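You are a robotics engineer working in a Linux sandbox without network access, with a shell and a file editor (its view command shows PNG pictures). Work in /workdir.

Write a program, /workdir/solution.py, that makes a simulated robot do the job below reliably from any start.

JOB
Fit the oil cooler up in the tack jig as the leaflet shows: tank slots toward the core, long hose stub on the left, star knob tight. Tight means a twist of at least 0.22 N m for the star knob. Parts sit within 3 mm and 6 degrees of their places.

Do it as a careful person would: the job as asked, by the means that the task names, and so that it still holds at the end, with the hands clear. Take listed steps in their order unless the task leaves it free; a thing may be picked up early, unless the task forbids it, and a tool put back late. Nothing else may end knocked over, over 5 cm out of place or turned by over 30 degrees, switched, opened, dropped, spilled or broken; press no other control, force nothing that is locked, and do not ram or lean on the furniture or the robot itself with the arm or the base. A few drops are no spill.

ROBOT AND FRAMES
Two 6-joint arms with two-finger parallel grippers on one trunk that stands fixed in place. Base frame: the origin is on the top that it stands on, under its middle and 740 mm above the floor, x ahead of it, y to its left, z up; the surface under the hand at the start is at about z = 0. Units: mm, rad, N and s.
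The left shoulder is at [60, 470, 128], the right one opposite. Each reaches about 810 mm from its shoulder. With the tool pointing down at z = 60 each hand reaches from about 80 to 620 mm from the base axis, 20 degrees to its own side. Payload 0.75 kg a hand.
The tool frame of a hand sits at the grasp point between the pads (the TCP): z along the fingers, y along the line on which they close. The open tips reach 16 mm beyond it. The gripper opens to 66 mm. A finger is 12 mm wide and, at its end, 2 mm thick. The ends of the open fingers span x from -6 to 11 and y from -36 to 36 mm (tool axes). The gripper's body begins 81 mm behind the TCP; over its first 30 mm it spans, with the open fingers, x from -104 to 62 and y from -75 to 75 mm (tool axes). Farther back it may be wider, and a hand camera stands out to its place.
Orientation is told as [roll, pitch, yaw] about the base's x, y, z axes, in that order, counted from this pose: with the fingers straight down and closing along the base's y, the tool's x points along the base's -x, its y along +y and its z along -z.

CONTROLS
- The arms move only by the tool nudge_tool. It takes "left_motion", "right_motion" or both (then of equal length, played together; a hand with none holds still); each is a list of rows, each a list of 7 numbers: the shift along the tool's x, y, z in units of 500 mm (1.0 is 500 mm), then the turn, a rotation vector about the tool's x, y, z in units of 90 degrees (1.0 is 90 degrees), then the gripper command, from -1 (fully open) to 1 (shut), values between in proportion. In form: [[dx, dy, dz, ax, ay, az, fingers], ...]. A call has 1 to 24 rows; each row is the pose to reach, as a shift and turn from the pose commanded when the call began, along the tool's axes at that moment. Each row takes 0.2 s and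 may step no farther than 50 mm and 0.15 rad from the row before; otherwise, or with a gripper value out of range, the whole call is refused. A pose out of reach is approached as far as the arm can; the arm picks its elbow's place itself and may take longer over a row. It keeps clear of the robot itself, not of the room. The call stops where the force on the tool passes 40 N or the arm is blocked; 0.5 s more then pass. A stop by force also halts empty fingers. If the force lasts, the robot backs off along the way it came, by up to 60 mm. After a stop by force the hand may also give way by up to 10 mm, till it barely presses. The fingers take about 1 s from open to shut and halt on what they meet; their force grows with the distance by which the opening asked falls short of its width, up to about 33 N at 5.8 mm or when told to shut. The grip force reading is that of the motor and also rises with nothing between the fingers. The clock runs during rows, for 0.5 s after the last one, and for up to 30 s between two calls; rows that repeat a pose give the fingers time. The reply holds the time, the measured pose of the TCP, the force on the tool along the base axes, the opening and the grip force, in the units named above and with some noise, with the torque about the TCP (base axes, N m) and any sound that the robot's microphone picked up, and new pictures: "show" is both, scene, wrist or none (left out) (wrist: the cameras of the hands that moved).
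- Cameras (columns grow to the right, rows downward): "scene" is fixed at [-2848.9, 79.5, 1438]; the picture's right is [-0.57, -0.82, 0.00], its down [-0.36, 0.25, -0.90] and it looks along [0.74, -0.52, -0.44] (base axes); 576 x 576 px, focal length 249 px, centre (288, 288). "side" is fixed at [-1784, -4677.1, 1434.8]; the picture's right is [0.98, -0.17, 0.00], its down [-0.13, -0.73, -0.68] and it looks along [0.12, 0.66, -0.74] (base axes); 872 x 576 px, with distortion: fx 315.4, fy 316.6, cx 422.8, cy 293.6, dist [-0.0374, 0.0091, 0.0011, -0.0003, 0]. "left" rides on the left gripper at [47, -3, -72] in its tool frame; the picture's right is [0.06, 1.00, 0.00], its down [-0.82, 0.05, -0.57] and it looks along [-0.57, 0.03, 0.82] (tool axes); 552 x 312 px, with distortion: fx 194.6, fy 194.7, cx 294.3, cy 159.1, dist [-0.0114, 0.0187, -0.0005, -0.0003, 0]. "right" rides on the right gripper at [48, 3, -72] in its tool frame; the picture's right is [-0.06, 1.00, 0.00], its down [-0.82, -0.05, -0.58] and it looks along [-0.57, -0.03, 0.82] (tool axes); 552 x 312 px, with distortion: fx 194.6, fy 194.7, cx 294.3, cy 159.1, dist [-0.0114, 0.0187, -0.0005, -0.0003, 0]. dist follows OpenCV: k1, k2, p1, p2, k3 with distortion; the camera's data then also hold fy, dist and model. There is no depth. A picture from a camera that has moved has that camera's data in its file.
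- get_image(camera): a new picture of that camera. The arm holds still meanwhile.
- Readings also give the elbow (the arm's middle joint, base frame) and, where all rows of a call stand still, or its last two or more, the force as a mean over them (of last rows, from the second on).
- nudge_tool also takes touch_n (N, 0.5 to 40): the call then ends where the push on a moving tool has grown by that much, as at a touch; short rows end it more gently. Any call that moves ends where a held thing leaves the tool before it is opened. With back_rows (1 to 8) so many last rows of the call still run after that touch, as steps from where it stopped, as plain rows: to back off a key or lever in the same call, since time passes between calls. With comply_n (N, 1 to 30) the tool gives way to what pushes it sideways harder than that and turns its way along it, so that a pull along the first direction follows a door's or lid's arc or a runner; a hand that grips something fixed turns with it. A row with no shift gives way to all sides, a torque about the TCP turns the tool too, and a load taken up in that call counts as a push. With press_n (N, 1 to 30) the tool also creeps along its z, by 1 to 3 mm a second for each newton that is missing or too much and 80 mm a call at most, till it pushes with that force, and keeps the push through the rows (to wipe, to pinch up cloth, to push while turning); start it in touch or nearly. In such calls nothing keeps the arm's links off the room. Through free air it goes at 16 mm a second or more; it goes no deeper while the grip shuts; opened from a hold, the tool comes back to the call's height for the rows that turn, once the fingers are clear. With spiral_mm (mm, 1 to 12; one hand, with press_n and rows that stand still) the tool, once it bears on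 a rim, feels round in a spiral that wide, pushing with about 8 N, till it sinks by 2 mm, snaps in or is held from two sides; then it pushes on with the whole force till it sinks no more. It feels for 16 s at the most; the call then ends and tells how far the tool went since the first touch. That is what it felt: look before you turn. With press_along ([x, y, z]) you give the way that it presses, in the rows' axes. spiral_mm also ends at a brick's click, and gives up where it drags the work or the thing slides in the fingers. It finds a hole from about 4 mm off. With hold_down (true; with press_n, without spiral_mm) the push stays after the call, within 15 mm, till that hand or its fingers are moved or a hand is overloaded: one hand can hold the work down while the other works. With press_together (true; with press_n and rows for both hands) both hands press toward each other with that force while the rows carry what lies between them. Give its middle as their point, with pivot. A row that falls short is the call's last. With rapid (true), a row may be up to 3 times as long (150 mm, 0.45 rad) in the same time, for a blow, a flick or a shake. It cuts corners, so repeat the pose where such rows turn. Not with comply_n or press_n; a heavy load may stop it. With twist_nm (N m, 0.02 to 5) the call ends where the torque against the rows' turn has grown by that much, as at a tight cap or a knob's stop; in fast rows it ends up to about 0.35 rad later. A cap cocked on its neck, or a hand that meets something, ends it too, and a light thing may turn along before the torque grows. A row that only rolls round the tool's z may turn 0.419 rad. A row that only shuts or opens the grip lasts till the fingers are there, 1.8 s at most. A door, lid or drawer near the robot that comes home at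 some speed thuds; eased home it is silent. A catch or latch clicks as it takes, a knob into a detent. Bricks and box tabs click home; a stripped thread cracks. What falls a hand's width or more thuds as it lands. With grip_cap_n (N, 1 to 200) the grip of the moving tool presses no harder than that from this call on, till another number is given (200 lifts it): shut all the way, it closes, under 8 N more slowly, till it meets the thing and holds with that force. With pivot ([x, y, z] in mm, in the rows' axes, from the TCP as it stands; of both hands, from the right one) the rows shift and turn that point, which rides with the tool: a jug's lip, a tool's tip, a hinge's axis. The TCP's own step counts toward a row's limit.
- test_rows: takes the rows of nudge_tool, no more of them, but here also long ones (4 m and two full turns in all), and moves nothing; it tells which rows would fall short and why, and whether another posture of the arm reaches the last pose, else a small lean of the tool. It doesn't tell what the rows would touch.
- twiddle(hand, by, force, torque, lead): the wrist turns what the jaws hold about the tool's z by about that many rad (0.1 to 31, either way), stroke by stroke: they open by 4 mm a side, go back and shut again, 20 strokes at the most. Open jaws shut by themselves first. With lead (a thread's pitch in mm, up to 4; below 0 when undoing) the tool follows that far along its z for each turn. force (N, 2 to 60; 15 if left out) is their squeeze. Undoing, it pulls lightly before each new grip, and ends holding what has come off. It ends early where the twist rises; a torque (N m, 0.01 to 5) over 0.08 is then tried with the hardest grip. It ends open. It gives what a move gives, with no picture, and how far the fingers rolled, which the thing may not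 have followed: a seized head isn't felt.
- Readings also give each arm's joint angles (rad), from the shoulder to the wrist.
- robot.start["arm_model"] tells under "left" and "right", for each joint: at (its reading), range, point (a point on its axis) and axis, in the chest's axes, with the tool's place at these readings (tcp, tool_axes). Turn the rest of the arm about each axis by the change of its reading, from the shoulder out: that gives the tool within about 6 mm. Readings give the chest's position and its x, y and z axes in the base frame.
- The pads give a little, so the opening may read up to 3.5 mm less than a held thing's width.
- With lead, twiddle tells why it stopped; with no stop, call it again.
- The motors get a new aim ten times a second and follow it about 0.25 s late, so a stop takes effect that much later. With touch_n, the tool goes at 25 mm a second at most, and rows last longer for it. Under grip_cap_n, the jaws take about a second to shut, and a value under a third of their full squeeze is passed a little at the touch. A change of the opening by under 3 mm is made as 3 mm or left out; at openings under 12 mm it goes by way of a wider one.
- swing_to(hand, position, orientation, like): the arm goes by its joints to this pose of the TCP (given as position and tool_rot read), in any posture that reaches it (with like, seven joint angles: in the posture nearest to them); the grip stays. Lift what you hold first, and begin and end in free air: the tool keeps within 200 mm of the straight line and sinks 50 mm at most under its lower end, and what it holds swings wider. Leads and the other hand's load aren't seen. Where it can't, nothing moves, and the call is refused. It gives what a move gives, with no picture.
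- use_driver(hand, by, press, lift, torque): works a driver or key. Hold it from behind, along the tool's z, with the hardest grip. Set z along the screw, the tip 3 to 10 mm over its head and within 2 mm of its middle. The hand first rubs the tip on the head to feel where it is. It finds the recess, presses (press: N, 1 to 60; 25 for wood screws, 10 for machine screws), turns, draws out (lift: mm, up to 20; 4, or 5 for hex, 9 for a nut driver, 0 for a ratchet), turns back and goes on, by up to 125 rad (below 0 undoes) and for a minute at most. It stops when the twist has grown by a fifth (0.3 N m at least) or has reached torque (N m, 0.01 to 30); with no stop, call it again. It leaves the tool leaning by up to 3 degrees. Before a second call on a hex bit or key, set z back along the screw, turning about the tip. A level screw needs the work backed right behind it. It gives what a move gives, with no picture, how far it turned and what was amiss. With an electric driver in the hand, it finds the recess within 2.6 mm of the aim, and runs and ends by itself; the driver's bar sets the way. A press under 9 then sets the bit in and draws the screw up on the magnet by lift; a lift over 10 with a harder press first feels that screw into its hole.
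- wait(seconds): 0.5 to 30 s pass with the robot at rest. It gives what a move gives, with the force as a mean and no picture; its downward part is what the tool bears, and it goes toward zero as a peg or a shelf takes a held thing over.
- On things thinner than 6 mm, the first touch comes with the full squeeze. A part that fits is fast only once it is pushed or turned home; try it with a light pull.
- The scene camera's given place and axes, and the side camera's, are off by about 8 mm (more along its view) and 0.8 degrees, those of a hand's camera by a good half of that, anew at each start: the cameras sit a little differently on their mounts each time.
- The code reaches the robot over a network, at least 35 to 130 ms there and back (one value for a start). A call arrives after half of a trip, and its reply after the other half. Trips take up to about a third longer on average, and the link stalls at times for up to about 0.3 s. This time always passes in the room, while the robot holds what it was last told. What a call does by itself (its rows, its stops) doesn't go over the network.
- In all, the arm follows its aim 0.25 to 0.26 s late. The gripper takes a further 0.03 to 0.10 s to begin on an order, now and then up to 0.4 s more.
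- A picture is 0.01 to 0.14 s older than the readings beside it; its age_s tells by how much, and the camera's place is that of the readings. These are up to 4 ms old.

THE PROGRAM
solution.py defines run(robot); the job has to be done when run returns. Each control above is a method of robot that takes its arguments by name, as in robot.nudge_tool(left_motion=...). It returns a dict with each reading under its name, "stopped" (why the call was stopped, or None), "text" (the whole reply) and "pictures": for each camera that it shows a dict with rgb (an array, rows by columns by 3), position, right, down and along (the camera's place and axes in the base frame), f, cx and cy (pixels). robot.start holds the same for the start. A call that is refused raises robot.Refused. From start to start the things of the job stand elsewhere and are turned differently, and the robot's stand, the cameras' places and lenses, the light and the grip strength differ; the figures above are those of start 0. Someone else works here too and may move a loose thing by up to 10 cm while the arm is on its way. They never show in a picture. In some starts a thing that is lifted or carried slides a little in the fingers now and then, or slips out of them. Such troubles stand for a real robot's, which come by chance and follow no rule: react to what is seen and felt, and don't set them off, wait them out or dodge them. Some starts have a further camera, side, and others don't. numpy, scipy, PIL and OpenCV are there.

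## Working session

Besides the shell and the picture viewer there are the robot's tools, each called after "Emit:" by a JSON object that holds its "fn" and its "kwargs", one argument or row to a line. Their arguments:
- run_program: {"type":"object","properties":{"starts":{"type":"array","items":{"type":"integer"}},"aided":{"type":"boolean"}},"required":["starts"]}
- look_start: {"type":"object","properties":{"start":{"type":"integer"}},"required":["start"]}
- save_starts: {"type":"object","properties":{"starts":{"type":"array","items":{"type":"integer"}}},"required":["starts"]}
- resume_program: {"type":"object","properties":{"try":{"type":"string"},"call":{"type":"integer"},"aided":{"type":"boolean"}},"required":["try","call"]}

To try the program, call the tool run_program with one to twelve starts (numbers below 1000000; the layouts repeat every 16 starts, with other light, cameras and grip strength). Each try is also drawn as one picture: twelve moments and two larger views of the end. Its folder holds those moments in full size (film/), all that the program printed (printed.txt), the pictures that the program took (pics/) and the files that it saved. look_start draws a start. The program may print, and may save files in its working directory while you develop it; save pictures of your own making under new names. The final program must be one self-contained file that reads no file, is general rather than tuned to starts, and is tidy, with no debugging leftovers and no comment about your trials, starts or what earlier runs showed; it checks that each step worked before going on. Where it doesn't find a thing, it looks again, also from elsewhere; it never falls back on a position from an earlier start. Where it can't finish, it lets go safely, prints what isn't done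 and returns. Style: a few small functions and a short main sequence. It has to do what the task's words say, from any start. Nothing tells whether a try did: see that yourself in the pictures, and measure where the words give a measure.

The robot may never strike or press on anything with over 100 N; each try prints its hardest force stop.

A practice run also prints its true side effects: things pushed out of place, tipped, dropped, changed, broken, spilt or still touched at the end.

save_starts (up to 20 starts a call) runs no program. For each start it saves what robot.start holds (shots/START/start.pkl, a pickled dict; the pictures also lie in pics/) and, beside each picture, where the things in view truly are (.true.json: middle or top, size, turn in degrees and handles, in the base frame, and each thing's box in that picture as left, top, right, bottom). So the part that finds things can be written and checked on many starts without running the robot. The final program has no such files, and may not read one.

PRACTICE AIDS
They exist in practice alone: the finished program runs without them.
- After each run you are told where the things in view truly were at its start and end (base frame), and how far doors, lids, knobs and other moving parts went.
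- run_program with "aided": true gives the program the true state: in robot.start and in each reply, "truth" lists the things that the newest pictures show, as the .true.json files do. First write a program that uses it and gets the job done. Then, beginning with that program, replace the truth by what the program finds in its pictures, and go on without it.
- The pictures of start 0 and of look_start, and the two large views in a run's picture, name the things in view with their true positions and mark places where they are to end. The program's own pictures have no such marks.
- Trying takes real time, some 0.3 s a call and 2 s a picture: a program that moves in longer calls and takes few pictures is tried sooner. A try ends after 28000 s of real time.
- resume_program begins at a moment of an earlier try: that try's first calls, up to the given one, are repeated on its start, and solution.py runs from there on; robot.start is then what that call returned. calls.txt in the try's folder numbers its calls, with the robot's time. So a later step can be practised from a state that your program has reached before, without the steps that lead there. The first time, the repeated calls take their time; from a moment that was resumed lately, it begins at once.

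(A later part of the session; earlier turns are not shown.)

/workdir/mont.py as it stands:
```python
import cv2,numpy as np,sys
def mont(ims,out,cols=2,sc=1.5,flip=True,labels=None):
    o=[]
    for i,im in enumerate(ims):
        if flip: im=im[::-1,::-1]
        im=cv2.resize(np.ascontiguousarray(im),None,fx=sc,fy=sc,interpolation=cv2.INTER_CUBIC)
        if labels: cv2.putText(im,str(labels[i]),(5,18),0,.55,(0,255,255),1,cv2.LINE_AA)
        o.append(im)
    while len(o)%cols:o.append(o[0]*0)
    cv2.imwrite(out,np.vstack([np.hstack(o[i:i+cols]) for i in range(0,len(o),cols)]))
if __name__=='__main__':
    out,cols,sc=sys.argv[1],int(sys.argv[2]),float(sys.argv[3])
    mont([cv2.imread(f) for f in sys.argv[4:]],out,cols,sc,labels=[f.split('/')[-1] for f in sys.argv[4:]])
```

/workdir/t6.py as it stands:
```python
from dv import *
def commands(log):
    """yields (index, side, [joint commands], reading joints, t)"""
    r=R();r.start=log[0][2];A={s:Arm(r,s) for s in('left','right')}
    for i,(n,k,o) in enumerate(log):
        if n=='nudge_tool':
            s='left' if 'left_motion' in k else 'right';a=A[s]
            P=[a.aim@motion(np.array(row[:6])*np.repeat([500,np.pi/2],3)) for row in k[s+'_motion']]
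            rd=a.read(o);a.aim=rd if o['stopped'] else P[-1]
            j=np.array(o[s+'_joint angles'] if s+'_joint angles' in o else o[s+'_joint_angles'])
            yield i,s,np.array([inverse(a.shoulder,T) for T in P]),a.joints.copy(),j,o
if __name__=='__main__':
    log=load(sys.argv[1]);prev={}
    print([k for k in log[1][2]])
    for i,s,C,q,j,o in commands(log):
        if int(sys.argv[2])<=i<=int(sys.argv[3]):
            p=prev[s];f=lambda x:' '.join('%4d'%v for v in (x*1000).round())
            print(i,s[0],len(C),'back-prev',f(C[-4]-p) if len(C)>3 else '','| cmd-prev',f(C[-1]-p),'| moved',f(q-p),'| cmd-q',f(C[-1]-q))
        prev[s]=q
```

```bash
cd /workdir && cat src/e_plan.py src/f_actions.py src/g_main.py
```

```text
# ---------------------------------------------------------------- choosing the hand and the grip

# spin: a turn that leaves the part alike.  grip: the tool's pose on the part.  goal: where the part is set down.
Plan = namedtuple("Plan", "cost arm part spin grip goal")
PLAY = 14.0         # by how much the fingers open wider than the part
RELAY = 40          # the cost of setting a part down and taking it again


def grip_pose(kind, side=0.0, tilt=0.0, along=0.0):
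    """The tool's pose in the part's frame.  With no side turn, the camera is toward the part's x."""
    return (shift(kind.grip[0] + along, 0, kind.grip[1] + abs(tilt) / 15) @ turn(2, np.pi + side)
            @ turn(1, np.radians(tilt)) @ DOWN @ shift(-PAD, 0, -TIP))


def lift_for(kind):
    """How far above its grip the hand has its fingertips well clear of the part."""
    return kind.levels[-1] - kind.grip[1] + 20


def strain(arm, T):
    """How awkward this pose is for the arm: stretched, wound up or tilted.  It cannot reach across the trunk."""
    q = arm.solve(T)
    if not arm.reaches(T) or (arm.sign * q[0] < -1.43 and norm(T[:2, 3] - arm.shoulder[:2]) > 420):
        return np.inf
    return 30 * max(1.1 - q[2], 0) + abs(q[5]) + np.degrees(np.arccos(min(-T[2, 2], 1))) / 2


def cramp(arm, T, rise, opening, obstacles):
    """How cramped the hand is while it comes down to T."""
    poses, points = [shift(z=z) @ T for z in np.linspace(0, rise, 3)], hand_points(opening)
    if not all(map(arm.reaches, poses)) or apply(T, points)[:, 2].min() < -1:
        return np.inf
    gap = min(obstacles.gap(apply(P, points)) for P in poses)
    return 30 / gap if gap > 2 else np.inf


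def pick_cost(arm, kind, T, obstacles):
    """The cost of taking a part with the hand at T.  A grip that has been tried before costs more."""
    again = sum(apart(T, P) < 15 and norm(T[:3, :3] - P[:3, :3]) < 0.2 for P in arm.tried)
    return strain(arm, T) + cramp(arm, T, lift_for(kind), kind.width + PLAY + 3, obstacles) + 10 * again ** 2


def cheapest_first(options):
    return sorted((option for option in options if option[0] < np.inf), key=lambda option: option[0])


def seat_grips(bench, kind, seat):
    """The hands and grips with which a part of this kind can be set on the seat, each with its cost."""
    tilts, places = (0,) if kind is KNOB else (0, -12, 12), (24, -24) if kind is CORE else (0,)
    grips, obstacles = [grip_pose(kind, 0, *choice) for choice in product(tilts, places)], bench.things()
    return cheapest_first(
        (2 * strain(arm, seat @ grip) + 2 * cramp(arm, seat @ grip, kind.depth + 20, kind.width + 6, obstacles), arm, grip)
        for arm, grip in product(bench.arms, grips))


def direct_plans(part, seat, grips, obstacles):
    for (cost, arm, grip), k in product(grips, range(part.kind.turns)):
        spin = turn(2, 2 * np.pi * k / part.kind.turns)
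        cost += pick_cost(arm, part.kind, part.pose @ spin @ grip, obstacles) + apart(part.pose, seat) / 30
        yield Plan(cost, arm, part, spin, grip, seat)


def free_spot(bench, kind, hands, near, obstacles):
    """The handiest pose beside the jig in which each of the arms, with its grip, can hold a part; or None."""
    spots = [bench.jig @ shift(x, y) @ turn(2, k * np.pi / 4)
             for x, y, k in product((-130, -95, 140, 175, 210), np.arange(-240, 241, 40), range(8))]
    costs = [sum(strain(arm, T @ grip) for arm, grip in hands) + apart(T, near) / 30 for T in spots]
    for _, T in cheapest_first(zip(costs, spots)):
        if obstacles.gap(apply(T, kind.shape.edges[:, :3])) > 25 and all(
                cramp(arm, T @ grip, 120, kind.width + PLAY, obstacles) < 2 for arm, grip in hands):
            return T
    return None


def relay_plans(bench, part, seat, seat_grip):
    """The way to set the part down on a free spot from which it can be taken straight to the seat."""
    kind, obstacles = part.kind, bench.things(part)
    sides = max(kind.turns, 2 if kind is CORE or kind is STRAP else 4)
    grips = [grip_pose(kind, 2 * np.pi * k / sides, tilt) for k in range(sides) for tilt in (0, -15, 15, -28, 28, -40, 40)]
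    picks = [(pick_cost(arm, kind, part.pose @ grip, obstacles), arm, grip) for arm, grip in product(bench.arms, grips)]
    for cost, arm, grip in cheapest_first(picks):
        T = free_spot(bench, kind, [(arm, grip), seat_grip[1:]], seat, obstacles)
        if T is not None:
            return [Plan(cost + seat_grip[0] + RELAY, arm, part, np.eye(4), grip, T)]
    return []


def choose(bench, kind, seat):
    """The cheapest way to bring a part of this kind to the seat, or else to a spot on the way."""
    grips, parts = seat_grips(bench, kind, seat), [part for part in bench.loose if part.kind is kind]
    parts = [part for part in parts if part.pose[2, 3] > ON_JIG] or parts
    plans = cheapest_first(plan for part in parts for plan in direct_plans(part, seat, grips, bench.things(part)))
    if grips and all(plan.cost > grips[0][0] + RELAY for plan in plans):
        plans += [plan for part in parts for plan in relay_plans(bench, part, seat, grips[0])]
    if not plans:
        raise Trouble(("no hand can take the %s" if parts else "the %s is not found") % kind.name)
    return cheapest_first(plans)[0]


# ---------------------------------------------------------------- taking and setting down

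# How far a pose may be from the one that is expected.
IN_HAND = 2.5, 0.25, 2.5, 0.004, 0.05, 0.004
SLID = 7, 0.25, 7, 0.004, 0.15, 0.004
IN_SEAT = 1.5, 1.5, 1.5, 0.02, 0.02, 0.02
CAMERA = 2, 2, 2, 0.006, 0.006, 0.006
HOVER = 5.0


def find(view, kind, expected, spread, others):
    """A part's fit near the expected pose.  A round part keeps the turn that it had."""
    fit = locate(view, kind.shape, expected, spread, others)
    return fit._replace(pose=fit.pose @ turn(2, -offset(expected, fit.pose)[5] * (kind.turns > 6)))


def park(bench, arm):
    home = outlook(arm, *SURVEY[-1])
    if arm.elbow < 0.3:
        arm.swing(arm.solve(home) + arm.trim)       # an arm that is stretched out straight may bend the wrong way
    elif apart(arm.tool, home) > 40 or arm.tool[2, 3] < home[2, 3] - 40:
        arm.go([*arm.route(home, bench.things()), arm.solve(home) + arm.trim])


def travel(bench, arm, T):
    park(bench, bench.arms[arm is bench.arms[0]])
    arm.settle(T, arm.route(T, bench.things()))
    note('  route',arm.last_route) #D


def spot(bench, view, part):
    """Checks that a part lies where it was seen, and corrects its pose."""
    yaw = 5 / norm(part.kind.shape.corners[0, :2])
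    fit = find(view, part.kind, part.pose, (4, 4, 2, 0.008, 0.008, yaw), bench.things(part))
    note('spot',part.kind.name,view.arm.side,'q',fit.quality,round(fit.seen),'moved',dg(offset(part.pose,fit.pose)),'at',fit.pose[:3,3],true_pose(fit.pose)) #D
    shown(view,(part.kind.shape,fit.pose,bench.things(part))) #D
    if fit.quality < 0.24 or apart(fit.pose, part.pose) > 10:
        raise Trouble("the %s is not where it was seen" % part.kind.name)
    part.pose = fit.pose


def stripes(view, T, x, bottom):
    """How strongly a tank's wall at x shows the slots' stripes, from this height up."""
    y, z = np.meshgrid(np.arange(-9, 10, 3.0), np.arange(bottom, 62, 1.5))
    profile = np.log(view.sample(view.pixels(apply(T, np.dstack([np.full_like(y, x), y, z])))).mean((1, 2)) + 10)
    profile -= np.polyval(np.polyfit(z[:, 0], profile, 2), z[:, 0])
    return abs(np.mean(np.exp(2j * np.pi * z[:, 0] / 12) * profile))


def read_slots(bench, tank):
    """Looks at a tank's near wall and into it at its far wall, and turns its model so that the slots are at -x."""
    options, obstacles = [], bench.things()
    for arm, spin in product(bench.arms, (np.eye(4), turn(2, np.pi))):
        wanted = level(tank.pose) @ spin @ shift(55, 0, 130) @ turn(2, np.pi) @ DOWN
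        T = arm.raised(wanted, 130)
        options.append((strain(arm, T) + cramp(arm, T, 10, FULL_OPENING, obstacles) + apart(T, wanted), arm, spin, T))
    if not cheapest_first(options):
        raise Trouble("no hand can look at the tank")
    _, arm, spin, T = cheapest_first(options)[0]
    tank.pose, arm.grip = tank.pose @ spin, FULL_OPENING
    travel(bench, arm, T)
    view = arm.look()
    spot(bench, view, tank)
    near, far = stripes(view, tank.pose, 18.3, 14), stripes(view, tank.pose, -15.3, 38)
    tank.pose, tank.sure = tank.pose @ turn(2, np.pi * (near > far)), True
    note('SLOTS',near,far,'yaw',np.degrees(heading(tank.pose)),true_pose(tank.pose)) #D


def close_on(bench, arm, part, grip):
    """Looks at the part from above, comes down round it and closes the fingers on it."""
    kind, lift = part.kind, lift_for(part.kind)
    arm.grip, arm.tried = kind.width + PLAY, arm.tried + [part.pose @ grip]
    travel(bench, arm, shift(z=lift) @ part.pose @ grip)
    for _ in range(3):
        spot(bench, arm.look(), part)
        above = shift(z=lift) @ part.pose @ grip
        note('  err',dg(offset(above,arm.tool)),'trim',(arm.trim*1000).round()) #D
        if norm(offset(above, arm.tool)[:3]) < 2.5:
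            break
        arm.settle(above)
    short = arm.sink(above, lift, 4)
    if 1.5 < short < 11:
        short = arm.sink(part.pose @ grip, short, 4)
    note('  down err',dg(offset(part.pose@grip,arm.tool))) #D
    if short > 4:
        raise Trouble("the fingers do not get down beside the " + kind.name)
    arm.set_grip(0)
    note('  width',arm.opening,kind.width) #D
    if not arm.holds(kind):
        raise Trouble("the fingers did not close on the " + kind.name)


def take(bench, plan):
    arm, part = plan.arm, plan.part
    part.pose = part.pose @ plan.spin
    close_on(bench, arm, part, plan.grip)
    bench.loose.remove(part)
    part.pose, part.grip, arm.load = inv(arm.tool) @ part.pose, plan.grip, part


def check_load(arm):
    """Takes a picture and finds in it how the part sits in the hand, where it can slide along the fingers' faces."""
    view, load = arm.look(), arm.load
    shape = load.kind.shape.at(inv(load.grip))
    expected = arm.tool @ motion(offset(inv(load.pose), load.grip) * (1, 0, 1, 0, 1, 0))
    fit, slid = refine([view], shape, expected, expected, IN_HAND), locate(view, shape, expected, SLID)
    note('  held q',fit.quality,slid.quality,round(fit.seen),dg(offset(expected,(slid if slid.quality>fit.quality+.04 else fit).pose)),'w',arm.opening) #D
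    load.pose = inv(arm.tool) @ (slid if slid.quality > fit.quality + 0.04 else fit).pose @ inv(load.grip)
    return view


def observe(bench, arm):
    """The held part's true pose, from a picture of it and of the jig."""
    view = check_load(arm)
    scene = sight(view, bench.work(), CAMERA, arm.cargo)
    NOTES[-1]+=' scene q %.2f %d %s'%(scene.quality,scene.seen,dg(offset(arm.tool,scene.pose@inv(arm.mount)))) #D
    shown(view,(arm.load.kind.shape,arm.tool@arm.load.pose),(bench.work(),view.camera@inv(scene.pose),arm.load.shape.at(arm.tool))) #D
    est(bench,arm.load.kind,scene.pose@inv(arm.mount)@arm.load.pose) #D
    if scene.quality < 0.28:
        raise Trouble("the jig is not where it was seen")
    return scene.pose @ inv(arm.mount) @ arm.load.pose


def let_go(arm, kind):
    arm.load = None
    arm.set_grip(kind.width + 9)
    arm.rise(10, 20, *[lift_for(kind) + 5] * 3)


def put_down(bench, arm, T):
    part, above = arm.load, shift(z=12) @ T
    travel(bench, arm, shift(z=12) @ above @ inv(part.pose))
    check_load(arm)
    arm.settle(above @ inv(part.pose))
    arm.sink(above @ inv(part.pose), 15, 3.2)
    part.pose = level(arm.tool @ part.pose)
    bench.loose.append(part)
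    let_go(arm, part.kind)


def align(bench, arm, target):
    """Moves the held part to the target, looking after each move.  Returns the hand's pose for that."""
    for moves in range(6):
        seen = observe(bench, arm)
        error, T = offset(target, seen), arm.tool @ arm.load.pose @ inv(seen) @ target @ inv(arm.load.pose)
        if moves: note('align',arm.load.kind.name,dg(error),'trim',(arm.trim*1000).round()) #D
        if moves == 5 or (norm(error[:2]) < 0.9 and abs(error[2]) < 2.5 and norm(error[3:]) < 0.025):
            return T
        arm.settle(T)


def misfit(kind, seat, T):
    """How far a part at T is out of its seat: beside it, or above it with the highest corner of its foot."""
    return max(apart(seat, T), apply(inv(seat) @ T, kind.shape.corners * (1, 1, 0))[:, 2].max())


def inspect(bench, arm, part):
    """Corrects the pose of a part in the jig that lies under the hand.  Returns whether it is seen there."""
    view = arm.look()
    view.camera = sight(view, bench.work(part), CAMERA, part.shape + arm.cargo).pose
    fit = find(view, part.kind, part.pose, IN_SEAT, bench.work(part) + arm.cargo)
    shown(view,(part.kind.shape,fit.pose,bench.work(part)+arm.cargo),(bench.work(part),np.eye(4),part.kind.shape.at(fit.pose)+arm.cargo)) #D
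    if arm.load: note('  below',part.kind.name,fit.quality,round(fit.seen),dg(offset(part.pose,fit.pose))) #D
    part.pose = fit.pose
    part.q = fit.quality #D
    return fit.quality > 0.2


def insert(bench, arm):
    """Sets the held part into the next seat and returns its pose there."""
    kind = arm.load.kind
    height = kind.depth + HOVER
    for _ in range(3):
        travel(bench, arm, bench.seat() @ shift(16 * (kind is TANK), 0, height + 15) @ inv(arm.load.pose))
        if kind in STACKED:
            inspect(bench, arm, bench.fitted[-2])
        seat = bench.seat()
        arm.sink(align(bench, arm, seat @ shift(z=height)), height + 3.5, 2.6)
        seen = observe(bench, arm)
        note('SEATED',kind.name,dg(offset(seat,seen)),misfit(kind,seat,seen),true_pose(seen)) #D
        if misfit(kind, seat, seen) > 2.2 and kind not in STACKED:
            arm.feel_in()
            seen = observe(bench, arm)
            note('FELT',kind.name,dg(offset(seat,seen)),misfit(kind,seat,seen),true_pose(seen)) #D
        if misfit(kind, seat, seen) < 3:
            return seen
        arm.rise(*np.linspace(0, height + 10, 6))
    raise Trouble("the %s does not go into its seat" % kind.name)


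# ---------------------------------------------------------------- the star knob

TIGHT = 0.45                    # as the wrist reads it, with its own friction


def stroke(arm, course):
    """Rolls the hand along the course, and on in small steps once the twist rises.  Returns whether it is tight."""
    if arm.play([course(2.6)], 1.6, twist_nm=0.15):
        for _ in range(20):
            arm.play([course(inverse(arm.shoulder, arm.aim)[5] + 0.04)] * 2)
            note('   tighten',arm.joints[5],arm.twist) #D
            if arm.twist > TIGHT or arm.joints[5] > 2.9:
                break
    return arm.twist > TIGHT


def screw_down(arm, knob, grip):
    """Turns the knob, which the fingers hold on the stud, stroke by stroke till it is tight."""
    start, turned = knob.pose, -arm.joints[5]

    def course(roll):
        drop = min(PITCH * (turned + roll) / (2 * np.pi) + 1.5, THREAD)
        return np.r_[(arm.solve(shift(z=-drop) @ start @ grip) + arm.trim)[:5], roll]

    for _ in range(12):
        tight, roll = stroke(arm, course), arm.joints[5]
        angle = turned + roll
        knob.pose = shift(z=-min(PITCH * angle / (2 * np.pi), THREAD)) @ start @ turn(2, -angle)
        note('turned',angle,'twist',arm.twist,'w',arm.opening,arm.tool[:3,3],true_pose(arm.tool)) #D
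        if not arm.holds(KNOB):
            raise Trouble("the fingers have slipped off the star knob")
        if tight:
            return
        arm.set_grip(KNOB.width + PLAY + 4)
        back = np.pi / 3 * ((roll + 2.7) // (np.pi / 3))
        turned += back
        arm.play([course(roll - back)], 2.5)
        arm.set_grip(0)
    raise Trouble("the star knob does not get tight")


# ---------------------------------------------------------------- the job

ATTEMPTS = 10


def clear_hands(bench):
    """Sets down what a hand still holds and lifts the open hands away."""
    for arm in bench.arms:
        if arm.load:
            T = free_spot(bench, arm.load.kind, [(arm, inv(arm.load.pose))], arm.tool, bench.things())
            if T is None:
                raise Trouble("there is no room for the " + arm.load.kind.name)
            put_down(bench, arm, T)
        if arm.grip == 0:
            arm.set_grip(arm.opening + 9)
        park(bench, arm)


def look_round(bench, variation):
    """Finds the jig and the loose parts."""
    views = [view for arm in bench.arms for view in bench.survey(arm, variation)]
    if bench.jig is None:
        bench.get_bearings(views)
    else:
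        bench.follow_jig(views)
    bench.find_parts(views, bench.missing)


def fit_part(bench, kind):
    """Takes a part of this kind, by way of a free spot if need be, and fits it."""
    seat = bench.seat()
    for tank in [part for part in bench.loose if part.kind is kind and not part.sure]:
        read_slots(bench, tank)
    for _ in range(3):
        plan = choose(bench, kind, seat)
        note('PLAN',kind.name,plan.arm.side,plan.cost,'tilt %.0f'%np.degrees(np.arcsin(-plan.grip[2,0])),plan.goal[:3,3]) #D
        take(bench, plan)
        if plan.goal is seat:
            break
        put_down(bench, plan.arm, plan.goal)
    else:
        raise Trouble("no hand can bring the %s to the jig" % kind.name)
    part = plan.part
    part.pose = insert(bench, plan.arm)
    let_go(plan.arm, kind)
    seat = bench.seat() #D
    seen = inspect(bench, plan.arm, part)
    note('FINAL',kind.name,'q',part.q,dg(offset(seat,part.pose)),misfit(kind,seat,part.pose),true_pose(part.pose)) #D
    if not seen or misfit(kind, bench.seat(), part.pose) > 3.5:
        bench.loose += [part] * seen
        raise Trouble("the %s has not stayed in its seat" % kind.name)
    bench.fitted.append(part)


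def tighten(bench):
    """Screws the star knob down and checks that it bears on the strap."""
    knob, grip = bench.fitted[-1], grip_pose(KNOB)
    arm = min(bench.arms, key=lambda arm: norm(arm.shoulder - knob.pose[:3, 3]))
    upright = shift(z=knob.pose[2, 3]) @ level(knob.pose)
    knob.pose = min((upright @ turn(2, k * np.pi / 3) for k in range(6)), key=lambda T: abs(arm.solve(T @ grip)[5] + 2.2))
    close_on(bench, arm, knob, grip)
    screw_down(arm, knob, grip)
    let_go(arm, KNOB)
    seen = inspect(bench, arm, knob)
    note('FINAL','tight q',knob.q,dg(offset(bench.seat(-1)@shift(z=-THREAD),knob.pose)),true_pose(knob.pose)) #D
    if not seen or knob.pose[2, 3] > bench.seat(-1)[2, 3] - THREAD / 2:
        raise Trouble("the star knob is not down on the strap")


def run(robot):
    bench, tight = Bench(robot), False
    for attempt in range(ATTEMPTS + 1):
        try:
            clear_hands(bench)
            if tight or attempt == ATTEMPTS:
                break
            look_round(bench, attempt)
            for kind in bench.missing:
                fit_part(bench, kind)
            tighten(bench)
            tight = True
        except (Trouble, robot.Refused) as trouble:
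            print("Trouble: %s." % trouble)
            note('TROUBLE',trouble) #D
    undone = ["fitting the " + kind.name for kind in bench.missing] + ["tightening the star knob"]
    print("The oil cooler is fitted up and the star knob is tight." if tight else "Not done: %s." % ", ".join(undone))
```

```bash
cd /workdir && export OMP_NUM_THREADS=1 OPENBLAS_NUM_THREADS=1 && ls runs | tail -12 && cat sm.py slips.py devtail.py x_all.py && python3 slips.py 023
```

```text
022_start25
022_start28
023_start33
023_start34
023_start36
023_start37
023_start38
023_start39
023_start40
023_start42
023_start45
023_start47
import sys,glob,re,numpy as np
# summary of runs
for run in sorted(sum([glob.glob('/workdir/runs/%s*'%a) for a in sys.argv[1:]],[])):
    try:L=open(run+'/notes.txt').read().split('\n')
    except Exception as e: print(run,e);continue
    out=[];al=se=0
    for l in L:
        w=l.split()
        if len(w)<2:continue
        if w[1]=='align':al+=1
        elif w[1]=='SEATED':se+=1
        elif w[1]=='PLAN' and l.rstrip().endswith(' 0.  ]') :out.append('~')
        elif w[1]=='FINAL':
            m=re.search(r'FINAL (.*) q (\S+) \[(.*?)\]',l);e=np.array(m[3].split(),float)
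            out.append('%s%d/%d(%.1f)'%(m[1].split()[-1][:4],al,se,np.linalg.norm(e[:3])));al=se=0
        elif w[1]=='TROUBLE':out.append('\n   !!'+l+'\n  ')
        elif 'nudge_tool]' in l and 'torque grew' not in l:out.append('\n   '+l[:170]+'\n  ')
    print(run.split('/')[-1],*out)
from dv import *
for run in sorted(sum([glob.glob('/workdir/runs/%s*'%a) for a in sys.argv[1:]],[])):
    log=load(run.split('/')[-1])
    for i,(n,k,o) in enumerate(log):
        if o.get('stopped') and 'left the tool' in o['stopped']:
            side='left' if 'left_motion' in k else 'right';p=np.array(o[side+'_position']);p0=np.array(log[i-1][2][side+'_position'])
            t0=min(log[i-1][2]['truth'],key=lambda t:norm(np.array(t['centre'][:2])-p0[:2])+100*(t['name']=='tack jig'))
            after=[t for l in log[i:i+40] for t in (l[2].get('truth') or []) if t['name']==t0['name']]
            t1=min(after,key=lambda t:norm(np.array(t['centre'][:2])-p[:2])) if after else None
            print(run[-12:],i,o['stopped'][:18],'of',len(k[side+'_motion']),'dt %.1f'%(o['t']-log[i-1][2]['t']),'from',p0,'to',p,t0['name'],t0['centre'],t0['yaw'],'->',t1 and (t1['centre'],t1['yaw'],t1['tilt']),[l for l in o['text'].split('\n') if 'sound' in l or 'thud' in l])
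import pickle,time,traceback,os
np.set_printoptions(suppress=True,linewidth=200,precision=2)
LOG=[]
class Spy:
    def __init__(s,r): s.r=r;s.start=r.start;s.Refused=r.Refused;LOG.append(('start',{},s.slim(r.start)))
    def slim(s,o): return {k:({c:p for c,p in v.items() if c in('left','right')} if k=='pictures' and v else v) for k,v in o.items()}
    def __getattr__(s,n):
        f=getattr(s.r,n)
        def g(**k):
            o=f(**k);LOG.append((n,k,s.slim(o)))
            extra=[l for l in o['text'].split('\n') if l and not l.startswith(('t:','left_','right_','chest','left joints','right joints','head pan','truth'))]
            if (extra and n!='get_image') or o['stopped']: note('   [%d %s]'%(len(LOG)-1,n),o['stopped'],extra)
            return o
        return g
def shown(view,*items):
    im=cv2.resize(view.image.clip(0,255).astype(np.uint8)[...,::-1],None,fx=2,fy=2,interpolation=cv2.INTER_CUBIC)
    for k,it in enumerate(items):
        _,uv,_,_=view.visible(it[0],it[1],it[2] if len(it)>2 else Shape())
        for u in (uv+.5)*2-.5: cv2.circle(im,(int(u[0]*16),int(u[1]*16)),10,[(0,255,0),(255,0,255),(255,255,0),(0,255,255)][k%4],-1,cv2.LINE_8,4)
    cv2.imwrite('v%03d.jpg'%(len(LOG)-1),im)
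_note=note
def note(*a): _note('#%d'%(len(LOG)-1),*a)
def true_pose(T):
    t=LOG[-1][2].get('truth') or []
    t=t['things'] if isinstance(t,dict) else t
    if not t: return ''
    t=min(t,key=lambda t:norm(np.array(t['centre'][:2])-T[:2,3]));return (t['name'],t['centre'],t['yaw'])
def dev(f):
    def run(robot):
        try: f(Spy(robot))
        except Exception: traceback.print_exc(file=__import__('sys').stdout)
        finally:
            pickle.dump(LOG,open('log.pkl','wb'));open('notes.txt','w').write('\n'.join(NOTES)+'\n')
            print('t',LOG[-1][2].get('t'),'calls',len(LOG),'cpu %.0f'%time.process_time())
    return run
def restore(robot,blob):
    import base64,zlib
    d=pickle.loads(zlib.decompress(base64.b64decode(blob)));b=Bench.__new__(Bench);b.arms=[]
    for x in d['arms']:
        a=Arm.__new__(Arm);a.__dict__.update(x);a.robot=robot;b.arms.append(a)
    K={k.name:k for k in(FOOT,CORE,TANK,LID,STUB,BOSS,STRAP,KNOB)}
    def part(n,T,r,g): p=Part(K[n],T);p.sure=r;p.grip=g;return p
    for a in b.arms: a.load=a.load and part(*a.load)
    b.jig=d['jig'];b.leaflet=Shape(*d['leaflet']);b.loose=[part(*p) for p in d['loose']];b.fitted=[part(*p) for p in d['fitted']]
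    return b
def est(b,kind,T):
    t=LOG[-1][2].get('truth') or []
    if not t: return
    J=shift(248,50) if b.jig[0,3]>225 else shift(198,100);T=J@inv(b.jig)@T@shift(z=kind.levels[-1]/2)
    t=min(t,key=lambda t:norm(np.array(t['centre'])-T[:3,3]));NOTES[-1]+=' EST %s %s'%(kind.name.split()[-1],(T[:3,:3].T@(T[:3,3]-t['centre'])).round(1))
run=dev(run)
/023_start33 89 stopped in row 6 ( of 24 dt 2.6 from [498.9 357.1  88. ] to [498.9 356.8 228.9] small core [474.0, 344.0, 43.0] -153.0 -> ([478.0, 348.0, 43.0], -153.0, 0) []
/023_start33 136 stopped in row 5 ( of 24 dt 2.3 from [454.1 338.   87.5] to [452.8 338.5 190.8] small core [478.0, 349.0, 43.0] -153.0 -> ([472.0, 350.0, 43.0], -151.0, 0) []
/023_start33 184 stopped in row 6 ( of 24 dt 2.6 from [496.3 365.7  88. ] to [496.1 365.6 234.1] small core [471.0, 351.0, 43.0] -151.0 -> ([479.0, 355.0, 43.0], -148.0, 0) []
/023_start37 368 stopped in row 5 ( of 24 dt 2.3 from [426.3  47.7  16.8] to [423.6  50.4 110.6] hold-down strap [424.0, 49.0, 5.0] 45.0 -> ([421.0, 52.0, 5.0], 39.0, 0) []
/023_start39 68 stopped in row 5 ( of 24 dt 2.1 from [428.3 -53.1  26.9] to [427.9 -54.9 122. ] foot plate [426.0, -38.0, 8.0] 100.0 -> ([423.0, -44.0, 8.0], 96.0, 0) []
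/023_start39 203 stopped in row 5 ( of 21 dt 2.3 from [155.8 -75.9  28.8] to [155.6 -74.3 135.1] tank lid [163.0, -64.0, 7.0] -108.0 -> ([176.0, -63.0, 6.0], -144.0, 0) []
/023_start39 342 stopped in row 6 ( of 24 dt 2.7 from [423.2 100.8  18.6] to [422.9 102.6 145.4] hold-down strap [423.0, 105.0, 5.0] 134.0 -> ([385.0, 161.0, 5.0], -59.0, 180) []
```

```bash
cd /workdir && for s in 33 34; do echo == $s; grep -n -B14 -A3 TROUBLE runs/023*start$s/notes.txt | cut -c1-220; done
```

```text
== 33
47-#72   held q 0.69 0.69 176 [-0.  -0.1 -0.  -0.   0.   0. ] w 32.20 scene q 0.61 520 [-0.5 -0.3 -0.2 -0.  -0.   0.1] EST plate [0.2 0.4 0.4]
48-#72 align foot plate [ 0.2 -0.6 -0.9  0.   0.   0.4] trim [-0.  2. -9.  1.  8. -0.]
49-#75   held q 0.68 0.68 176 [-0.1 -0.1  0.  -0.   0.3  0. ] w 32.20 scene q 0.59 485 [-0.6 -0.4 -0.  -0.   0.1  0.1] EST plate [ 0.4 -0.4  0.2]
50-#75 SEATED foot plate [-0.6 -0.4  0.2 -0.  -0.1 -0.2] 0.70 ('foot plate', [248.0, -61.0, 20.0], -90.0)
51-#79 FINAL foot plate q 0.78 [-0.2 -0.3  0.1 -0.   0.  -0. ] 0.42 ('foot plate', [248.0, -62.0, 20.0], -90.0)
52-#79 PLAN core left 24.16 tilt 0 [250.28  48.77  12.  ]
53-#81   route (12, np.int64(140), False)
54-#82 spot core left q 0.67 132 moved [ 0.1 -1.4  2.6 -0.   0.2  0.2] at [476.77 342.8    2.56] ('small core', [475.0, 343.0, 43.0], -154.0)
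55-#82   err [ 1.2 -3.5  3.6  0.5  0.6  0.3] trim [-1. -8.  0.  3.  3. -1.]
56-#84 spot core left q 0.71 130 moved [-0.2  0.   0.1  0.   0.1 -0.1] at [477.   342.86   2.62] ('small core', [475.0, 343.0, 43.0], -154.0)
57-#84   err [ 0.   0.3 -1.3  0.1  0.2  0.2] trim [-2. -7.  2.  4.  0. -6.]
58-#86   down err [ 0.1  1.  -0.1  0.1  0.  -0.4]
59-#88   width 39.70 40
60-#89    [89 nudge_tool] stopped in row 6 (left hand): the held thing left the tool; the commanded pose is now the measured one ['stopped in row 6 (left hand): the held thing left the tool; the commanded pose is now the
61:#89 TROUBLE the core has left the hand
62-#128 follow [np.float64(0.49251808154400717), np.float64(0.4924543909073988)] [ 0.1 -0.   0.  -0.  -0.  -0.1]
63-#128 found lid 0.76 [344. 290.]
64-#128 found lid 0.76 [392.  96.]
65-#128 found long hose stub 0.74 [246. 298.]
66-#128 found short boss 0.74 [ 484. -248.]
67-#128 found tank 0.74 [ 350. -204.]
68-#128 found core 0.72 [482. 346.]
69-#128 found strap 0.72 [400. -82.]
70-#128 found tank 0.68 [362. 448.]
71-#128 found star knob 0.52 [ 318. -290.]
72-#128 PLAN core left 26.13 tilt 0 [250.33  48.73  12.  ]
73-#130   route (12, np.int64(125), False)
74-#131 spot core left q 0.78 132 moved [-1.1  0.7  2.6 -0.1 -0.1  0. ] at [479.82 346.65   2.61] ('small core', [478.0, 348.0, 43.0], -153.0)
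75-#131   err [ 1.8 -0.2  0.9  0.1  0.4  0.2] trim [-1. -2. -1. -1.  2. -7.]
76-#133   down err [ 1.3 -1.5  0.6  0.   0.4  0.2]
77-#135   width 39.70 40
78-#136    [136 nudge_tool] stopped in row 5 (left hand): the held thing left the tool; the commanded pose is now the measured one ['stopped in row 5 (left hand): the held thing left the tool; the commanded pose is now t
79:#136 TROUBLE the core has left the hand
80-#175 follow [np.float64(0.5003339501991682), np.float64(0.5002550423078663)] [ 0.2  0.1  0.  -0.  -0.   0. ]
81-#175 found lid 0.77 [344. 290.]
82-#175 found lid 0.75 [392.  94.]
--
85-#175 found long hose stub 0.73 [246. 298.]
86-#175 found strap 0.72 [400. -84.]
87-#175 found tank 0.71 [ 350. -204.]
88-#175 found tank 0.68 [362. 448.]
89-#175 found star knob 0.48 [ 318. -290.]
90-#175 PLAN core left 34.37 tilt 0 [250.49  48.83  12.  ]
91-#176   route (12, np.int64(95), False)
92-#177 spot core left q 0.70 130 moved [ 0.1 -1.8  2.6  0.   0.3 -0.1] at [474.52 349.81   2.6 ] ('small core', [472.0, 350.0, 43.0], -151.0)
93-#177   err [-0.8 -2.4  4.1  0.   0.4 -0.3] trim [-2. -5.  0.  1.  3. -5.]
94-#179 spot core left q 0.70 131 moved [0.5 0.1 0.1 0.  0.1 0. ] at [474.13 349.54   2.74] ('small core', [472.0, 350.0, 43.0], -151.0)
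95-#179   err [-0.1 -0.4 -0.6  0.1  0.3 -0.2] trim [-2. -5.  1.  3.  1. -3.]
96-#181   down err [-1.2  1.   0.2  0.  -0.3  0. ]
97-#183   width 39.70 40
98-#184    [184 nudge_tool] stopped in row 6 (left hand): the held thing left the tool; the commanded pose is now the measured one ['stopped in row 6 (left hand): the held thing left the tool; the commanded pose is now t
99:#184 TROUBLE the core has left the hand
100-#223 follow [np.float64(0.5064815451440873), np.float64(0.506425114179072)] [ 0. -0.  0.  0. -0.  0.]
101-#223 found lid 0.79 [392.  94.]
102-#223 found core 0.76 [482. 354.]
== 34
32-#52   held q 0.56 0.56 160 [ 0.   0.1 -0.1 -0.1  0.   0.1] w 32.20 scene q 0.67 452 [-1.5  0.4  0.2  0.1  0.2  0.1] EST plate [0.1 0.  1.2]
33-#52 align foot plate [ 0.1 -1.   0.9 -0.1 -0.2 -0.1] trim [ -1.  -3.  -4. -10.   4.   3.]
34-#54   held q 0.58 0.58 160 [ 0.   0.1 -0.1 -0.1  0.1  0.1] w 32.20 scene q 0.69 463 [-1.6  0.2  0.2  0.1  0.1  0.1] EST plate [ 0.2 -0.2  0.9]
35-#54 align foot plate [ 0.2  0.8 -0.4  0.1 -0.1  0.1] trim [-1. -3. -5. -9.  5.  3.]
36-#57   held q 0.58 0.59 160 [-0.2  0.1  0.1 -0.1  0.5  0.1] w 32.20 scene q 0.63 465 [-1.8  0.2  0.1  0.2  0.2  0.1] EST plate [0.7 0.4 0.6]
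37-#57 SEATED foot plate [-0.2 -0.6  0.6  0.1 -0.6  0.2] 0.93 ('foot plate', [249.0, 161.0, 20.0], 90.0)
38-#61 FINAL foot plate q 0.72 [-0.3 -0.5  0.5  0.1 -0.3  0.4] 0.70 ('foot plate', [249.0, 161.0, 20.0], 90.0)
39-#61 PLAN foot plate right 38.80 tilt 0 [251.36 -61.58  12.  ]
40-#64   route (12, np.int64(110), False)
41-#65 spot foot plate right q 0.70 207 moved [-0.4  1.4  0.5  0.2  0.  -0.1] at [403.19  23.41   0.5 ] ('foot plate', [402.0, 21.0, 8.0], 72.0)
42-#65   err [ 2.8  1.2 -4.2 -0.3  1.   0.1] trim [-0. -9. -9. -2.  8. -3.]
43-#67 spot foot plate right q 0.70 207 moved [-0.1 -0.2  0.1  0.   0.   0. ] at [403.34  23.22   0.64] ('foot plate', [402.0, 21.0, 8.0], 72.0)
44-#67   err [-0.7 -1.   0.2  0.  -0.3 -0.2] trim [ -1. -10.  -7.  -1.   2.  -0.]
45-#70   down err [ 3.8 -0.8 -1.5  0.1  0.8  0. ]
46:#70 TROUBLE the fingers do not get down beside the foot plate
47-#107 follow [np.float64(0.48354647868183087), np.float64(0.4834662104913129)] [ 0.1  0.2 -0.   0.  -0.  -0.1]
48-#107 found short boss 0.80 [  78. -108.]
49-#107 found strap 0.77 [ 410. -240.]
```

```bash
cd /workdir && export OMP_NUM_THREADS=1 OPENBLAS_NUM_THREADS=1 && sed -n 108,140p runs/023_start33/notes.txt | cut -c1-240; python3 t9.py 023_start33 86 90; cat t9.py dv.py
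```

```text
#223 found tank 0.68 [362. 448.]
#223 found star knob 0.54 [ 318. -290.]
#223 PLAN core left 36.27 tilt 0 [250.51  48.81  12.01]
#225   route (12, np.int64(125), False)
#226 spot core left q 0.77 132 moved [-0.9  0.6  2.6 -0.  -0.1  0.1] at [480.72 353.65   2.64] ('small core', [479.0, 355.0, 43.0], -148.0)
#226   err [0.6 1.3 2.6 0.1 0.4 0.3] trim [ 2. -3. -1. -3.  6. -1.]
#228 spot core left q 0.78 130 moved [ 0.1  0.3  0.2  0.  -0.1  0. ] at [480.67 353.97   2.81] ('small core', [479.0, 355.0, 43.0], -148.0)
#228   err [ 0.1 -0.4 -0.6  0.1  0.  -0. ] trim [ 3. -2. -2. -5.  5.  0.]
#230   down err [ 1.7 -1.7 -0.   0.1  0.  -0. ]
#232   width 39.70 40
#234   route (12, np.int64(245), False)
#235   held q 0.53 0.53 130 [-1.1 -0.   0.1 -0.   1.7  0.3] w 39.70 scene q 0.58 243 [-0.8 -0.4  0.1  0.1 -0.  -0.1] EST core [-0.2  0.8  2.1]
#237   held q 0.50 0.52 130 [ 0.3 -0.   0.  -0.  -0.4  0.4] w 39.70 scene q 0.56 245 [-0.9 -0.2  0.1  0.1 -0.1 -0. ] EST core [-0.8  1.   2.1]
#237 align core [ 1.4 -0.  -4.  -0.  -0.2 -0.1] trim [  4. -23.  -8. -20.   6.   5.]
#239   held q 0.52 0.52 130 [-0.3 -0.1 -0.  -0.   0.3  0.3] w 39.70 scene q 0.55 252 [-0.6 -0.3  0.3  0.1 -0.   0. ] EST core [-0.3  0.9  1.7]
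#239 align core [-0.1  1.  -0.3  0.2 -0.2 -0. ] trim [  4. -23.  -8. -17.   7.   4.]
#241   held q 0.48 0.52 130 [-0.1 -0.1  0.   0.   0.1  0.3] w 39.70 scene q 0.55 239 [-0.9 -0.4  0.2  0.1 -0.  -0.1] EST core [-0.2  0.6  1.7]
#241 align core [ 0.8  0.6 -0.3 -0.1 -0.1  0. ] trim [  5. -20. -16. -18.  11.   3.]
#243   held q 0.50 0.52 130 [ 0.  -0.   0.  -0.  -0.1  0.3] w 39.70 scene q 0.55 236 [-0.9 -0.4  0.1  0.   0.  -0.1] EST core [-0.1  0.8  1.6]
#243 align core [-1.3 -1.5  3.6 -0.3  0.3 -0.1] trim [  5. -18.  -8. -20.   7.   3.]
#245   held q 0.52 0.53 130 [ 0.2 -0.1 -0.1 -0.  -0.1  0.3] w 39.70 scene q 0.58 238 [-0.9 -0.   0.   0.1 -0.  -0.1] EST core [0.1 1.2 1.5]
#245 align core [ 1.1 -0.6 -0.5  0.3  0.  -0. ] trim [  3. -19.  -8. -18.   5.   1.]
#249   held q 0.63 0.64 129 [ 0.9  0.   0.4 -0.  -0.4  0.5] w 39.70 scene q 0.53 264 [-1.2 -0.3  0.5  0.1 -0.1 -0.1] EST core [-0.  -0.   0.7]
#249 SEATED core [-1.8 -0.1  2.7 -0.1  1.1  0. ] 4.26 ('small core', [248.0, 49.0, 57.0], -90.0)
#251    [251 nudge_tool] stopped in row 2 (left hand): it sank and bears again, or is held from two sides; the commanded pose is now the measured one ['the left tool went since the first touch: [1.2, -1.5, -2.3]', 'stopped in row 2 (left ha
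#253   held q 0.72 0.73 129 [ 0.3  0.1 -0.2 -0.  -0.2 -0. ] w 39.70 scene q 0.51 268 [-1.1 -0.2  0.3  0.1 -0.1 -0. ] EST core [-0.5  0.5  1. ]
#253 FELT core [-1.6  0.4  1.1  1.2  0.1  0.2] 1.61 ('small core', [249.0, 49.0, 55.0], -90.0)
#257 FINAL core q 0.78 [-1.2  0.9  1.1  0.4  0.1  0. ] 1.50 ('small core', [248.0, 49.0, 55.0], -90.0)
#259   route (12, np.int64(95), False)
#260 spot tank right q 0.76 154 moved [-0.4  0.3 -0.8  0.1 -0.1  0.2] at [ 350.73 -205.45   -0.75] ('slotted tank', [349.0, -204.0, 38.0], -29.0)
#260 SLOTS 0.10 0.01 yaw -29.15 ('slotted tank', [349.0, -204.0, 38.0], -29.0)
#262   route (12, np.int64(95), False)
#263 spot tank left q 0.56 154 moved [ 1.4 -1.4  0.3  0.   0.1  0. ] at [360.56 449.01   0.27] ('slotted tank', [359.0, 449.0, 38.0], -149.0)
86 l 6 cmd [498.7 358.7  84.2] pos [499.1, 357.4, 88.3] cmd-q   -1    6    5   10   -4    1 q6 -0.67 F [0.9, -0.9, 2.8] M [-0.03, 0.16, 0.04] w 54.2 
87 l 1 cmd [499.  357.6  91.2] pos [499.0, 357.4, 88.0] cmd-q   -1   -8    1    4    0   -6 q6 -0.67 F [2.0, -0.7, -0.5] M [0.03, -0.1, -0.03] w 54.2 
88 l 5 cmd [499.  357.6  91.2] pos [498.9, 357.1, 88.0] cmd-q   -1   -9    3    5   -2   -6 q6 -0.67 F [0.2, -0.4, 0.2] M [-0.1, -0.15, -0.04] w 39.7 
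89 l 24 cmd [251.2  25.  221.3] pos [498.9, 356.8, 228.9] cmd-q -913  124 -173    3   36 1114 q6 -0.68 F [-0.9, -0.6, -0.6] M [-0.03, -0.05, 0.0] w 0.0 S
90 l 1 cmd [498.  357.2 231.8] pos [499.3, 357.2, 228.5] cmd-q   -2   -7    0    3    3   -1 q6 -0.68 F [7.4, -0.2, 2.9] M [-0.04, 0.14, -0.01] w 0.0 
from dv import *
from t6 import commands
log=load(sys.argv[1])
for i,s,C,q,j,o in commands(log):
    if int(sys.argv[2])<=i<=int(sys.argv[3]):
        sh=np.array([60,470*(1 if s=='left' else -1),128.])
        T=forward(sh,C[-1]);f=lambda x:' '.join('%4d'%v for v in (x*1000).round())
        kn=[(t['name'][-5:],t['centre'],t['yaw']) for t in (o.get('truth') or []) if t['name'] in sys.argv[4:]]
        print(i,s[0],len(C),'cmd',T[:3,3].round(1),'pos',o[s+'_position'],'cmd-q',f(C[-1]-q),'q6 %.2f'%q[5],'F',o[s+'_ft_force'],'M',o[s+'_wrist_torque'],'w',o[s+'_grip_width'],'S' if o['stopped'] else '',*kn)
import sys;sys.path.insert(0,'/workdir')
from prog import *
import pickle,time,json,glob
from mont import mont
np.set_printoptions(suppress=True,linewidth=200,precision=2)
class R:pass
def drawn(view,items,sc=2,box=None,mask=True):
    im=view.image.clip(0,255).astype(np.uint8)[...,::-1].copy()
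    if mask: im[view.free==0]=im[view.free==0]//2+np.uint8([50,0,0])
    im=cv2.resize(im,None,fx=sc,fy=sc,interpolation=cv2.INTER_CUBIC)
    for k,it in enumerate(items):
        _,uv,_,_=view.visible(it[0],it[1],it[2] if len(it)>2 else Shape())
        for u in (uv+.5)*sc-.5: cv2.circle(im,(int(u[0]*16),int(u[1]*16)),12,[(0,255,0),(255,0,255),(255,255,0),(0,255,255)][k%4],-1,cv2.LINE_8,4)
    if box is not None: im=im[int(box[2]*sc):int(box[3]*sc),int(box[0]*sc):int(box[1]*sc)]
    return im
NAMES={'small core':'core','hold-down strap':'strap','foot plate':'foot plate','slotted tank':'tank','tank lid':'lid','long hose stub':'hose stub','short threaded boss':'boss','star knob':'star knob'}
def things(s):
    D={}
    for ss in (s%16,):
      for f in glob.glob(f'/workdir/shots/{ss}/pics/*.true.json'):
        for t in json.load(open(f))['things']: D[(t['name'],*t['centre'])]=t
    return list(D.values())
def truth(s):
    return [(NAMES[t['name']],shift(*t['centre'][:2])@turn(2,np.radians(t['yaw']+90*(t['name']=='hold-down strap')))) for t in things(s) if t['name'] in NAMES]
def load(run): return pickle.load(open(glob.glob(f'/workdir/runs/{run}*/log.pkl')[-1],'rb'))
class Replay:
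    def __init__(s,run): s.log=load(run);s.start=s.log[0][2];s.i=0;s.Refused=Exception
    def __getattr__(s,n):
        def f(**k):
            s.i+=1
            if s.i>=len(s.log) or s.log[s.i][0]!=n: raise EOFError(s.i)
            return s.log[s.i][2]
        return f
def logged_truth(log):
    D={}
    for n,k,o in log:
        t=o.get('truth') or []
        for t in (t['things'] if isinstance(t,dict) else t):
            if t['name'] in NAMES: D[(t['name'],*t['centre'])]=t
    return [(NAMES[t['name']],shift(*t['centre'][:2])@turn(2,np.radians(t['yaw']+90*(t['name']=='hold-down strap')))) for t in D.values()]
```

```bash
cd /workdir && for s in 37 38 42 47; do echo == $s; grep -n -B9 -A2 TROUBLE runs/023*start$s/notes.txt | cut -c1-220; done
```

```text
== 37
212-#303   route (12, np.int64(170), False)
213-#304   held q 0.60 0.60 183 [ 0.3  0.1 -0.  -0.   0.7 -0.2] w 25.80 scene q 0.40 743 [-0.4  2.   0.2  0.4  0.4  0. ] EST strap [-1.9 -0.5  0.4]
214-#306   held q 0.58 0.59 183 [-0.   0.  -0.1 -0.   0.1 -0.2] w 25.80 scene q 0.39 689 [-0.4  1.9  0.3  0.4  0.5  0. ] EST strap [-1.2  0.4  0.8]
215-#306 align strap [ 0.8 -0.6 -0.7 -0.   0.  -0.1] trim [ -2. -18. -11.   4.   6.  -1.]
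216-#308   held q 0.58 0.58 183 [-0.   0.1 -0.  -0.  -0.  -0.2] w 25.80 scene q 0.40 704 [-0.6  2.3  0.4  0.5  0.6  0. ] EST strap [-1.3 -0.8  0.4]
217-#308 align strap [-0.3 -0.8  0.9  0.1 -0.2 -0.1] trim [ -0. -18.  -9.   2.   4.  -1.]
218-#311   held q 0.58 0.58 183 [-1.1 -0.  -0.2 -0.   4.7 -0.3] w 25.80 scene q 0.41 675 [-0.3  2.1  0.2  0.4  0.4  0.1] EST strap [-1.4 -0.4  0.5]
219-#311 SEATED strap [ 1.1 -0.5 24.4 -1.2 -5.4  0.1] 29.11 ('hold-down strap', [283.0, 50.0, 127.0], -90.0)
220-#313    [313 nudge_tool] stopped in row 2 (left hand): it sank and bears again, or is held from two sides; the commanded pose is now the measured one ['the left tool went since the first touch: [-1.5, 1.0, -23.1]', '
221:#313 TROUBLE it found no way there; nothing moved
222-#315   route (12, np.int64(170), False)
223-#316   held q 0.29 0.65 182 [ 1.6  0.1  5.9  0.  -6.4 -0.1] w 25.80
--
227-#358 PLAN strap left 24.98 tilt 0 [282.21  51.84  98.  ]
228-#360   route (12, np.int64(110), False)
229-#361 spot strap left q 0.69 182 moved [ 1.4 -0.8  2.2  0.   0.2  0.4] at [424.36  51.81   2.24] ('hold-down strap', [424.0, 48.0, 5.0], 45.0)
230-#361   err [-1.4 -2.3 -0.3  0.1 -0.4  0.3] trim [ 2. -1. -5.  4.  6.  3.]
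231-#363 spot strap left q 0.72 182 moved [-0.2  0.1  0.  -0.   0.1 -0. ] at [424.41  51.64   2.28] ('hold-down strap', [424.0, 48.0, 5.0], 45.0)
232-#363   err [ 0.   0.8 -0.8  0.1  0.3  0. ] trim [ 0. -3.  2.  5. -1.  0.]
233-#365   down err [0.1 1.3 2.  0.  0.3 0. ]
234-#367   width 25.80 26
235-#368    [368 nudge_tool] stopped in row 5 (left hand): the held thing left the tool; the commanded pose is now the measured one ['stopped in row 5 (left hand): the held thing left the tool; the commanded pose is now 
236:#368 TROUBLE the strap has left the hand
237-#407 follow [np.float64(0.38581781286170946), np.float64(0.3857537558492666)] [ 0. -0. -0. -0.  0.  0.]
238-#407 found strap 0.72 [422.  54.]
== 38
132-#185   route (12, np.int64(155), False)
133-#186 spot lid left q 0.67 111 moved [-1.4  1.5  1.2 -0.  -0.1  0.6] at [509.34  57.05   1.24] ('tank lid', [510.0, 55.0, 6.0], 126.0)
134-#186   err [ 1.  -0.3  2.4 -0.5 -0.3  0.4] trim [ -1. -11.  11.  -2.  -9.  -5.]
135-#188 spot lid left q 0.63 111 moved [ 0.2  0.   0.3 -0.  -0.1 -0. ] at [509.47  56.94   1.55] ('tank lid', [510.0, 55.0, 6.0], 126.0)
136-#188   err [-1.6  1.3  3.8  0.1 -0.3 -0.1] trim [  0. -11.   1.  -4.  -1.  -2.]
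137-#190 spot lid left q 0.64 111 moved [-0.2 -0.  -0.  -0.  -0.1 -0.1] at [509.34  57.05   1.51] ('tank lid', [510.0, 55.0, 6.0], 126.0)
138-#190   err [-0.9  0.9 -0.4  0.1 -0.2 -0.2] trim [ 1. -6. -8. -5.  1. -0.]
139-#193   down err [ 2.6 -1.4  0.8  0.2  0.   0.3]
140-#195   width 0.00 40
141:#195 TROUBLE the fingers did not close on the lid
142-#234 follow [np.float64(0.4423205036448235), np.float64(0.4422402074995609)] [ 0.1 -0.4 -0.   0.   0.   0. ]
143-#234 found short boss 0.82 [154.  68.]
== 42
144-#205   route (12, np.int64(155), False)
145-#206   below tank 0.76 66 [-0.3 -0.1  0.1 -0.  -0.1 -0. ]
146-#207   held q 0.70 0.70 111 [ 0.4  0.2 -0.2 -0.   0.1  0. ] w 39.10 scene q 0.68 632 [ 0.2  0.7  0.1 -0.2  0.4  0.1] EST lid [-0.9 -0.  -0.4]
147-#209   held q 0.70 0.70 111 [ 0.   0.2 -0.  -0.  -0.   0. ] w 39.10 scene q 0.63 615 [ 0.1  1.  -0.1 -0.2  0.5  0. ] EST lid [-0.8  0.  -0.6]
148-#209 align lid [-0.4 -0.6  0.4 -0.3  0.   0.1] trim [  1. -17. -14.  -0.   6.  -1.]
149-#212   held q 0.77 0.77 111 [ 0.   0.2 -0.2 -0.   0.5  0. ] w 39.10 scene q 0.59 620 [ 0.6  1.1 -0.1 -0.1  0.5  0.1] EST lid [-0.7 -0.9 -0.9]
150-#212 SEATED lid [ 0.8  0.6  0.1  0.2 -0.6 -0.2] 1.04 ('tank lid', [199.0, -1.0, 93.0], -90.0)
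151-#216 FINAL lid q 0.69 [ 0.   0.5 -0.8  0.4 -1.5 -0.3] 0.46 ('slotted tank', [198.0, 0.0, 54.0], -90.0)
152-#216 PLAN long hose stub left 13.68 tilt 0 [199.76 196.68  90.  ]
153:#216 TROUBLE there is no free way for the left arm
154-#253 follow [np.float64(0.42896730354218804), np.float64(0.42900568475622886)] [ 0.2 -0.2  0.   0.  -0.   0.2]
155-#253 found short boss 0.75 [ 284. -260.]
== 47
172-#245   held q 0.52 0.52 82 [ 0.4  0.1 -0.7 -0.   0.6  0. ] w 17.70 scene q 0.62 518 [-0.7  0.   0.3 -0.1 -0.1 -0.1] EST stub [0.  0.2 0.3]
173-#247   held q 0.60 0.60 83 [ 0.   0.1 -0.  -0.   0.   0. ] w 17.70 scene q 0.58 485 [-0.9 -0.1  0.1 -0.1  0.1 -0.1] EST stub [0.6 1.  0.7]
174-#247 align long hose stub [-0.1 -0.3 -0.3  0.2 -0.2  0. ] trim [  1. -15.  -8.  -2.   4.   1.]
175-#250   held q 0.56 0.56 84 [-0.2  0.1 -0.1  0.   1.6  0. ] w 17.70 scene q 0.59 456 [-0.7 -0.3 -0.1 -0.3  0.1 -0.2] EST stub [0.8 1.3 0.5]
176-#250 SEATED long hose stub [ 0.7 -1.2  0.6 -0.3 -1.4  0.3] 1.36 ('long hose stub', [251.0, 148.0, 112.0], 173.0)
177-#254 FINAL long hose stub q 0.46 [ 0.6 -0.9  0.  -0.1 -0.9  0.3] 1.06 ('tank lid', [250.0, 149.0, 92.0], -90.0)
178-#254 PLAN short boss right 23.07 tilt 0 [249.52 -49.01  90.  ]
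179-#256   route (12, np.int64(110), False)
180-#257 spot short boss right q 0.06 60 moved [-3.9  9.2  0.5 -0.1 -0.  -0. ] at [ 371.95 -266.58    0.53] ('short threaded boss', [310.0, -221.0, 12.0], 135.0)
181:#257 TROUBLE the short boss is not where it was seen
182-#294 follow [np.float64(0.4912843867041792), np.float64(0.4912513635880243)] [ 0.2 -0.1 -0.  -0.   0.  -0.1]
183-#294 found short boss 0.79 [ 312. -222.]
```

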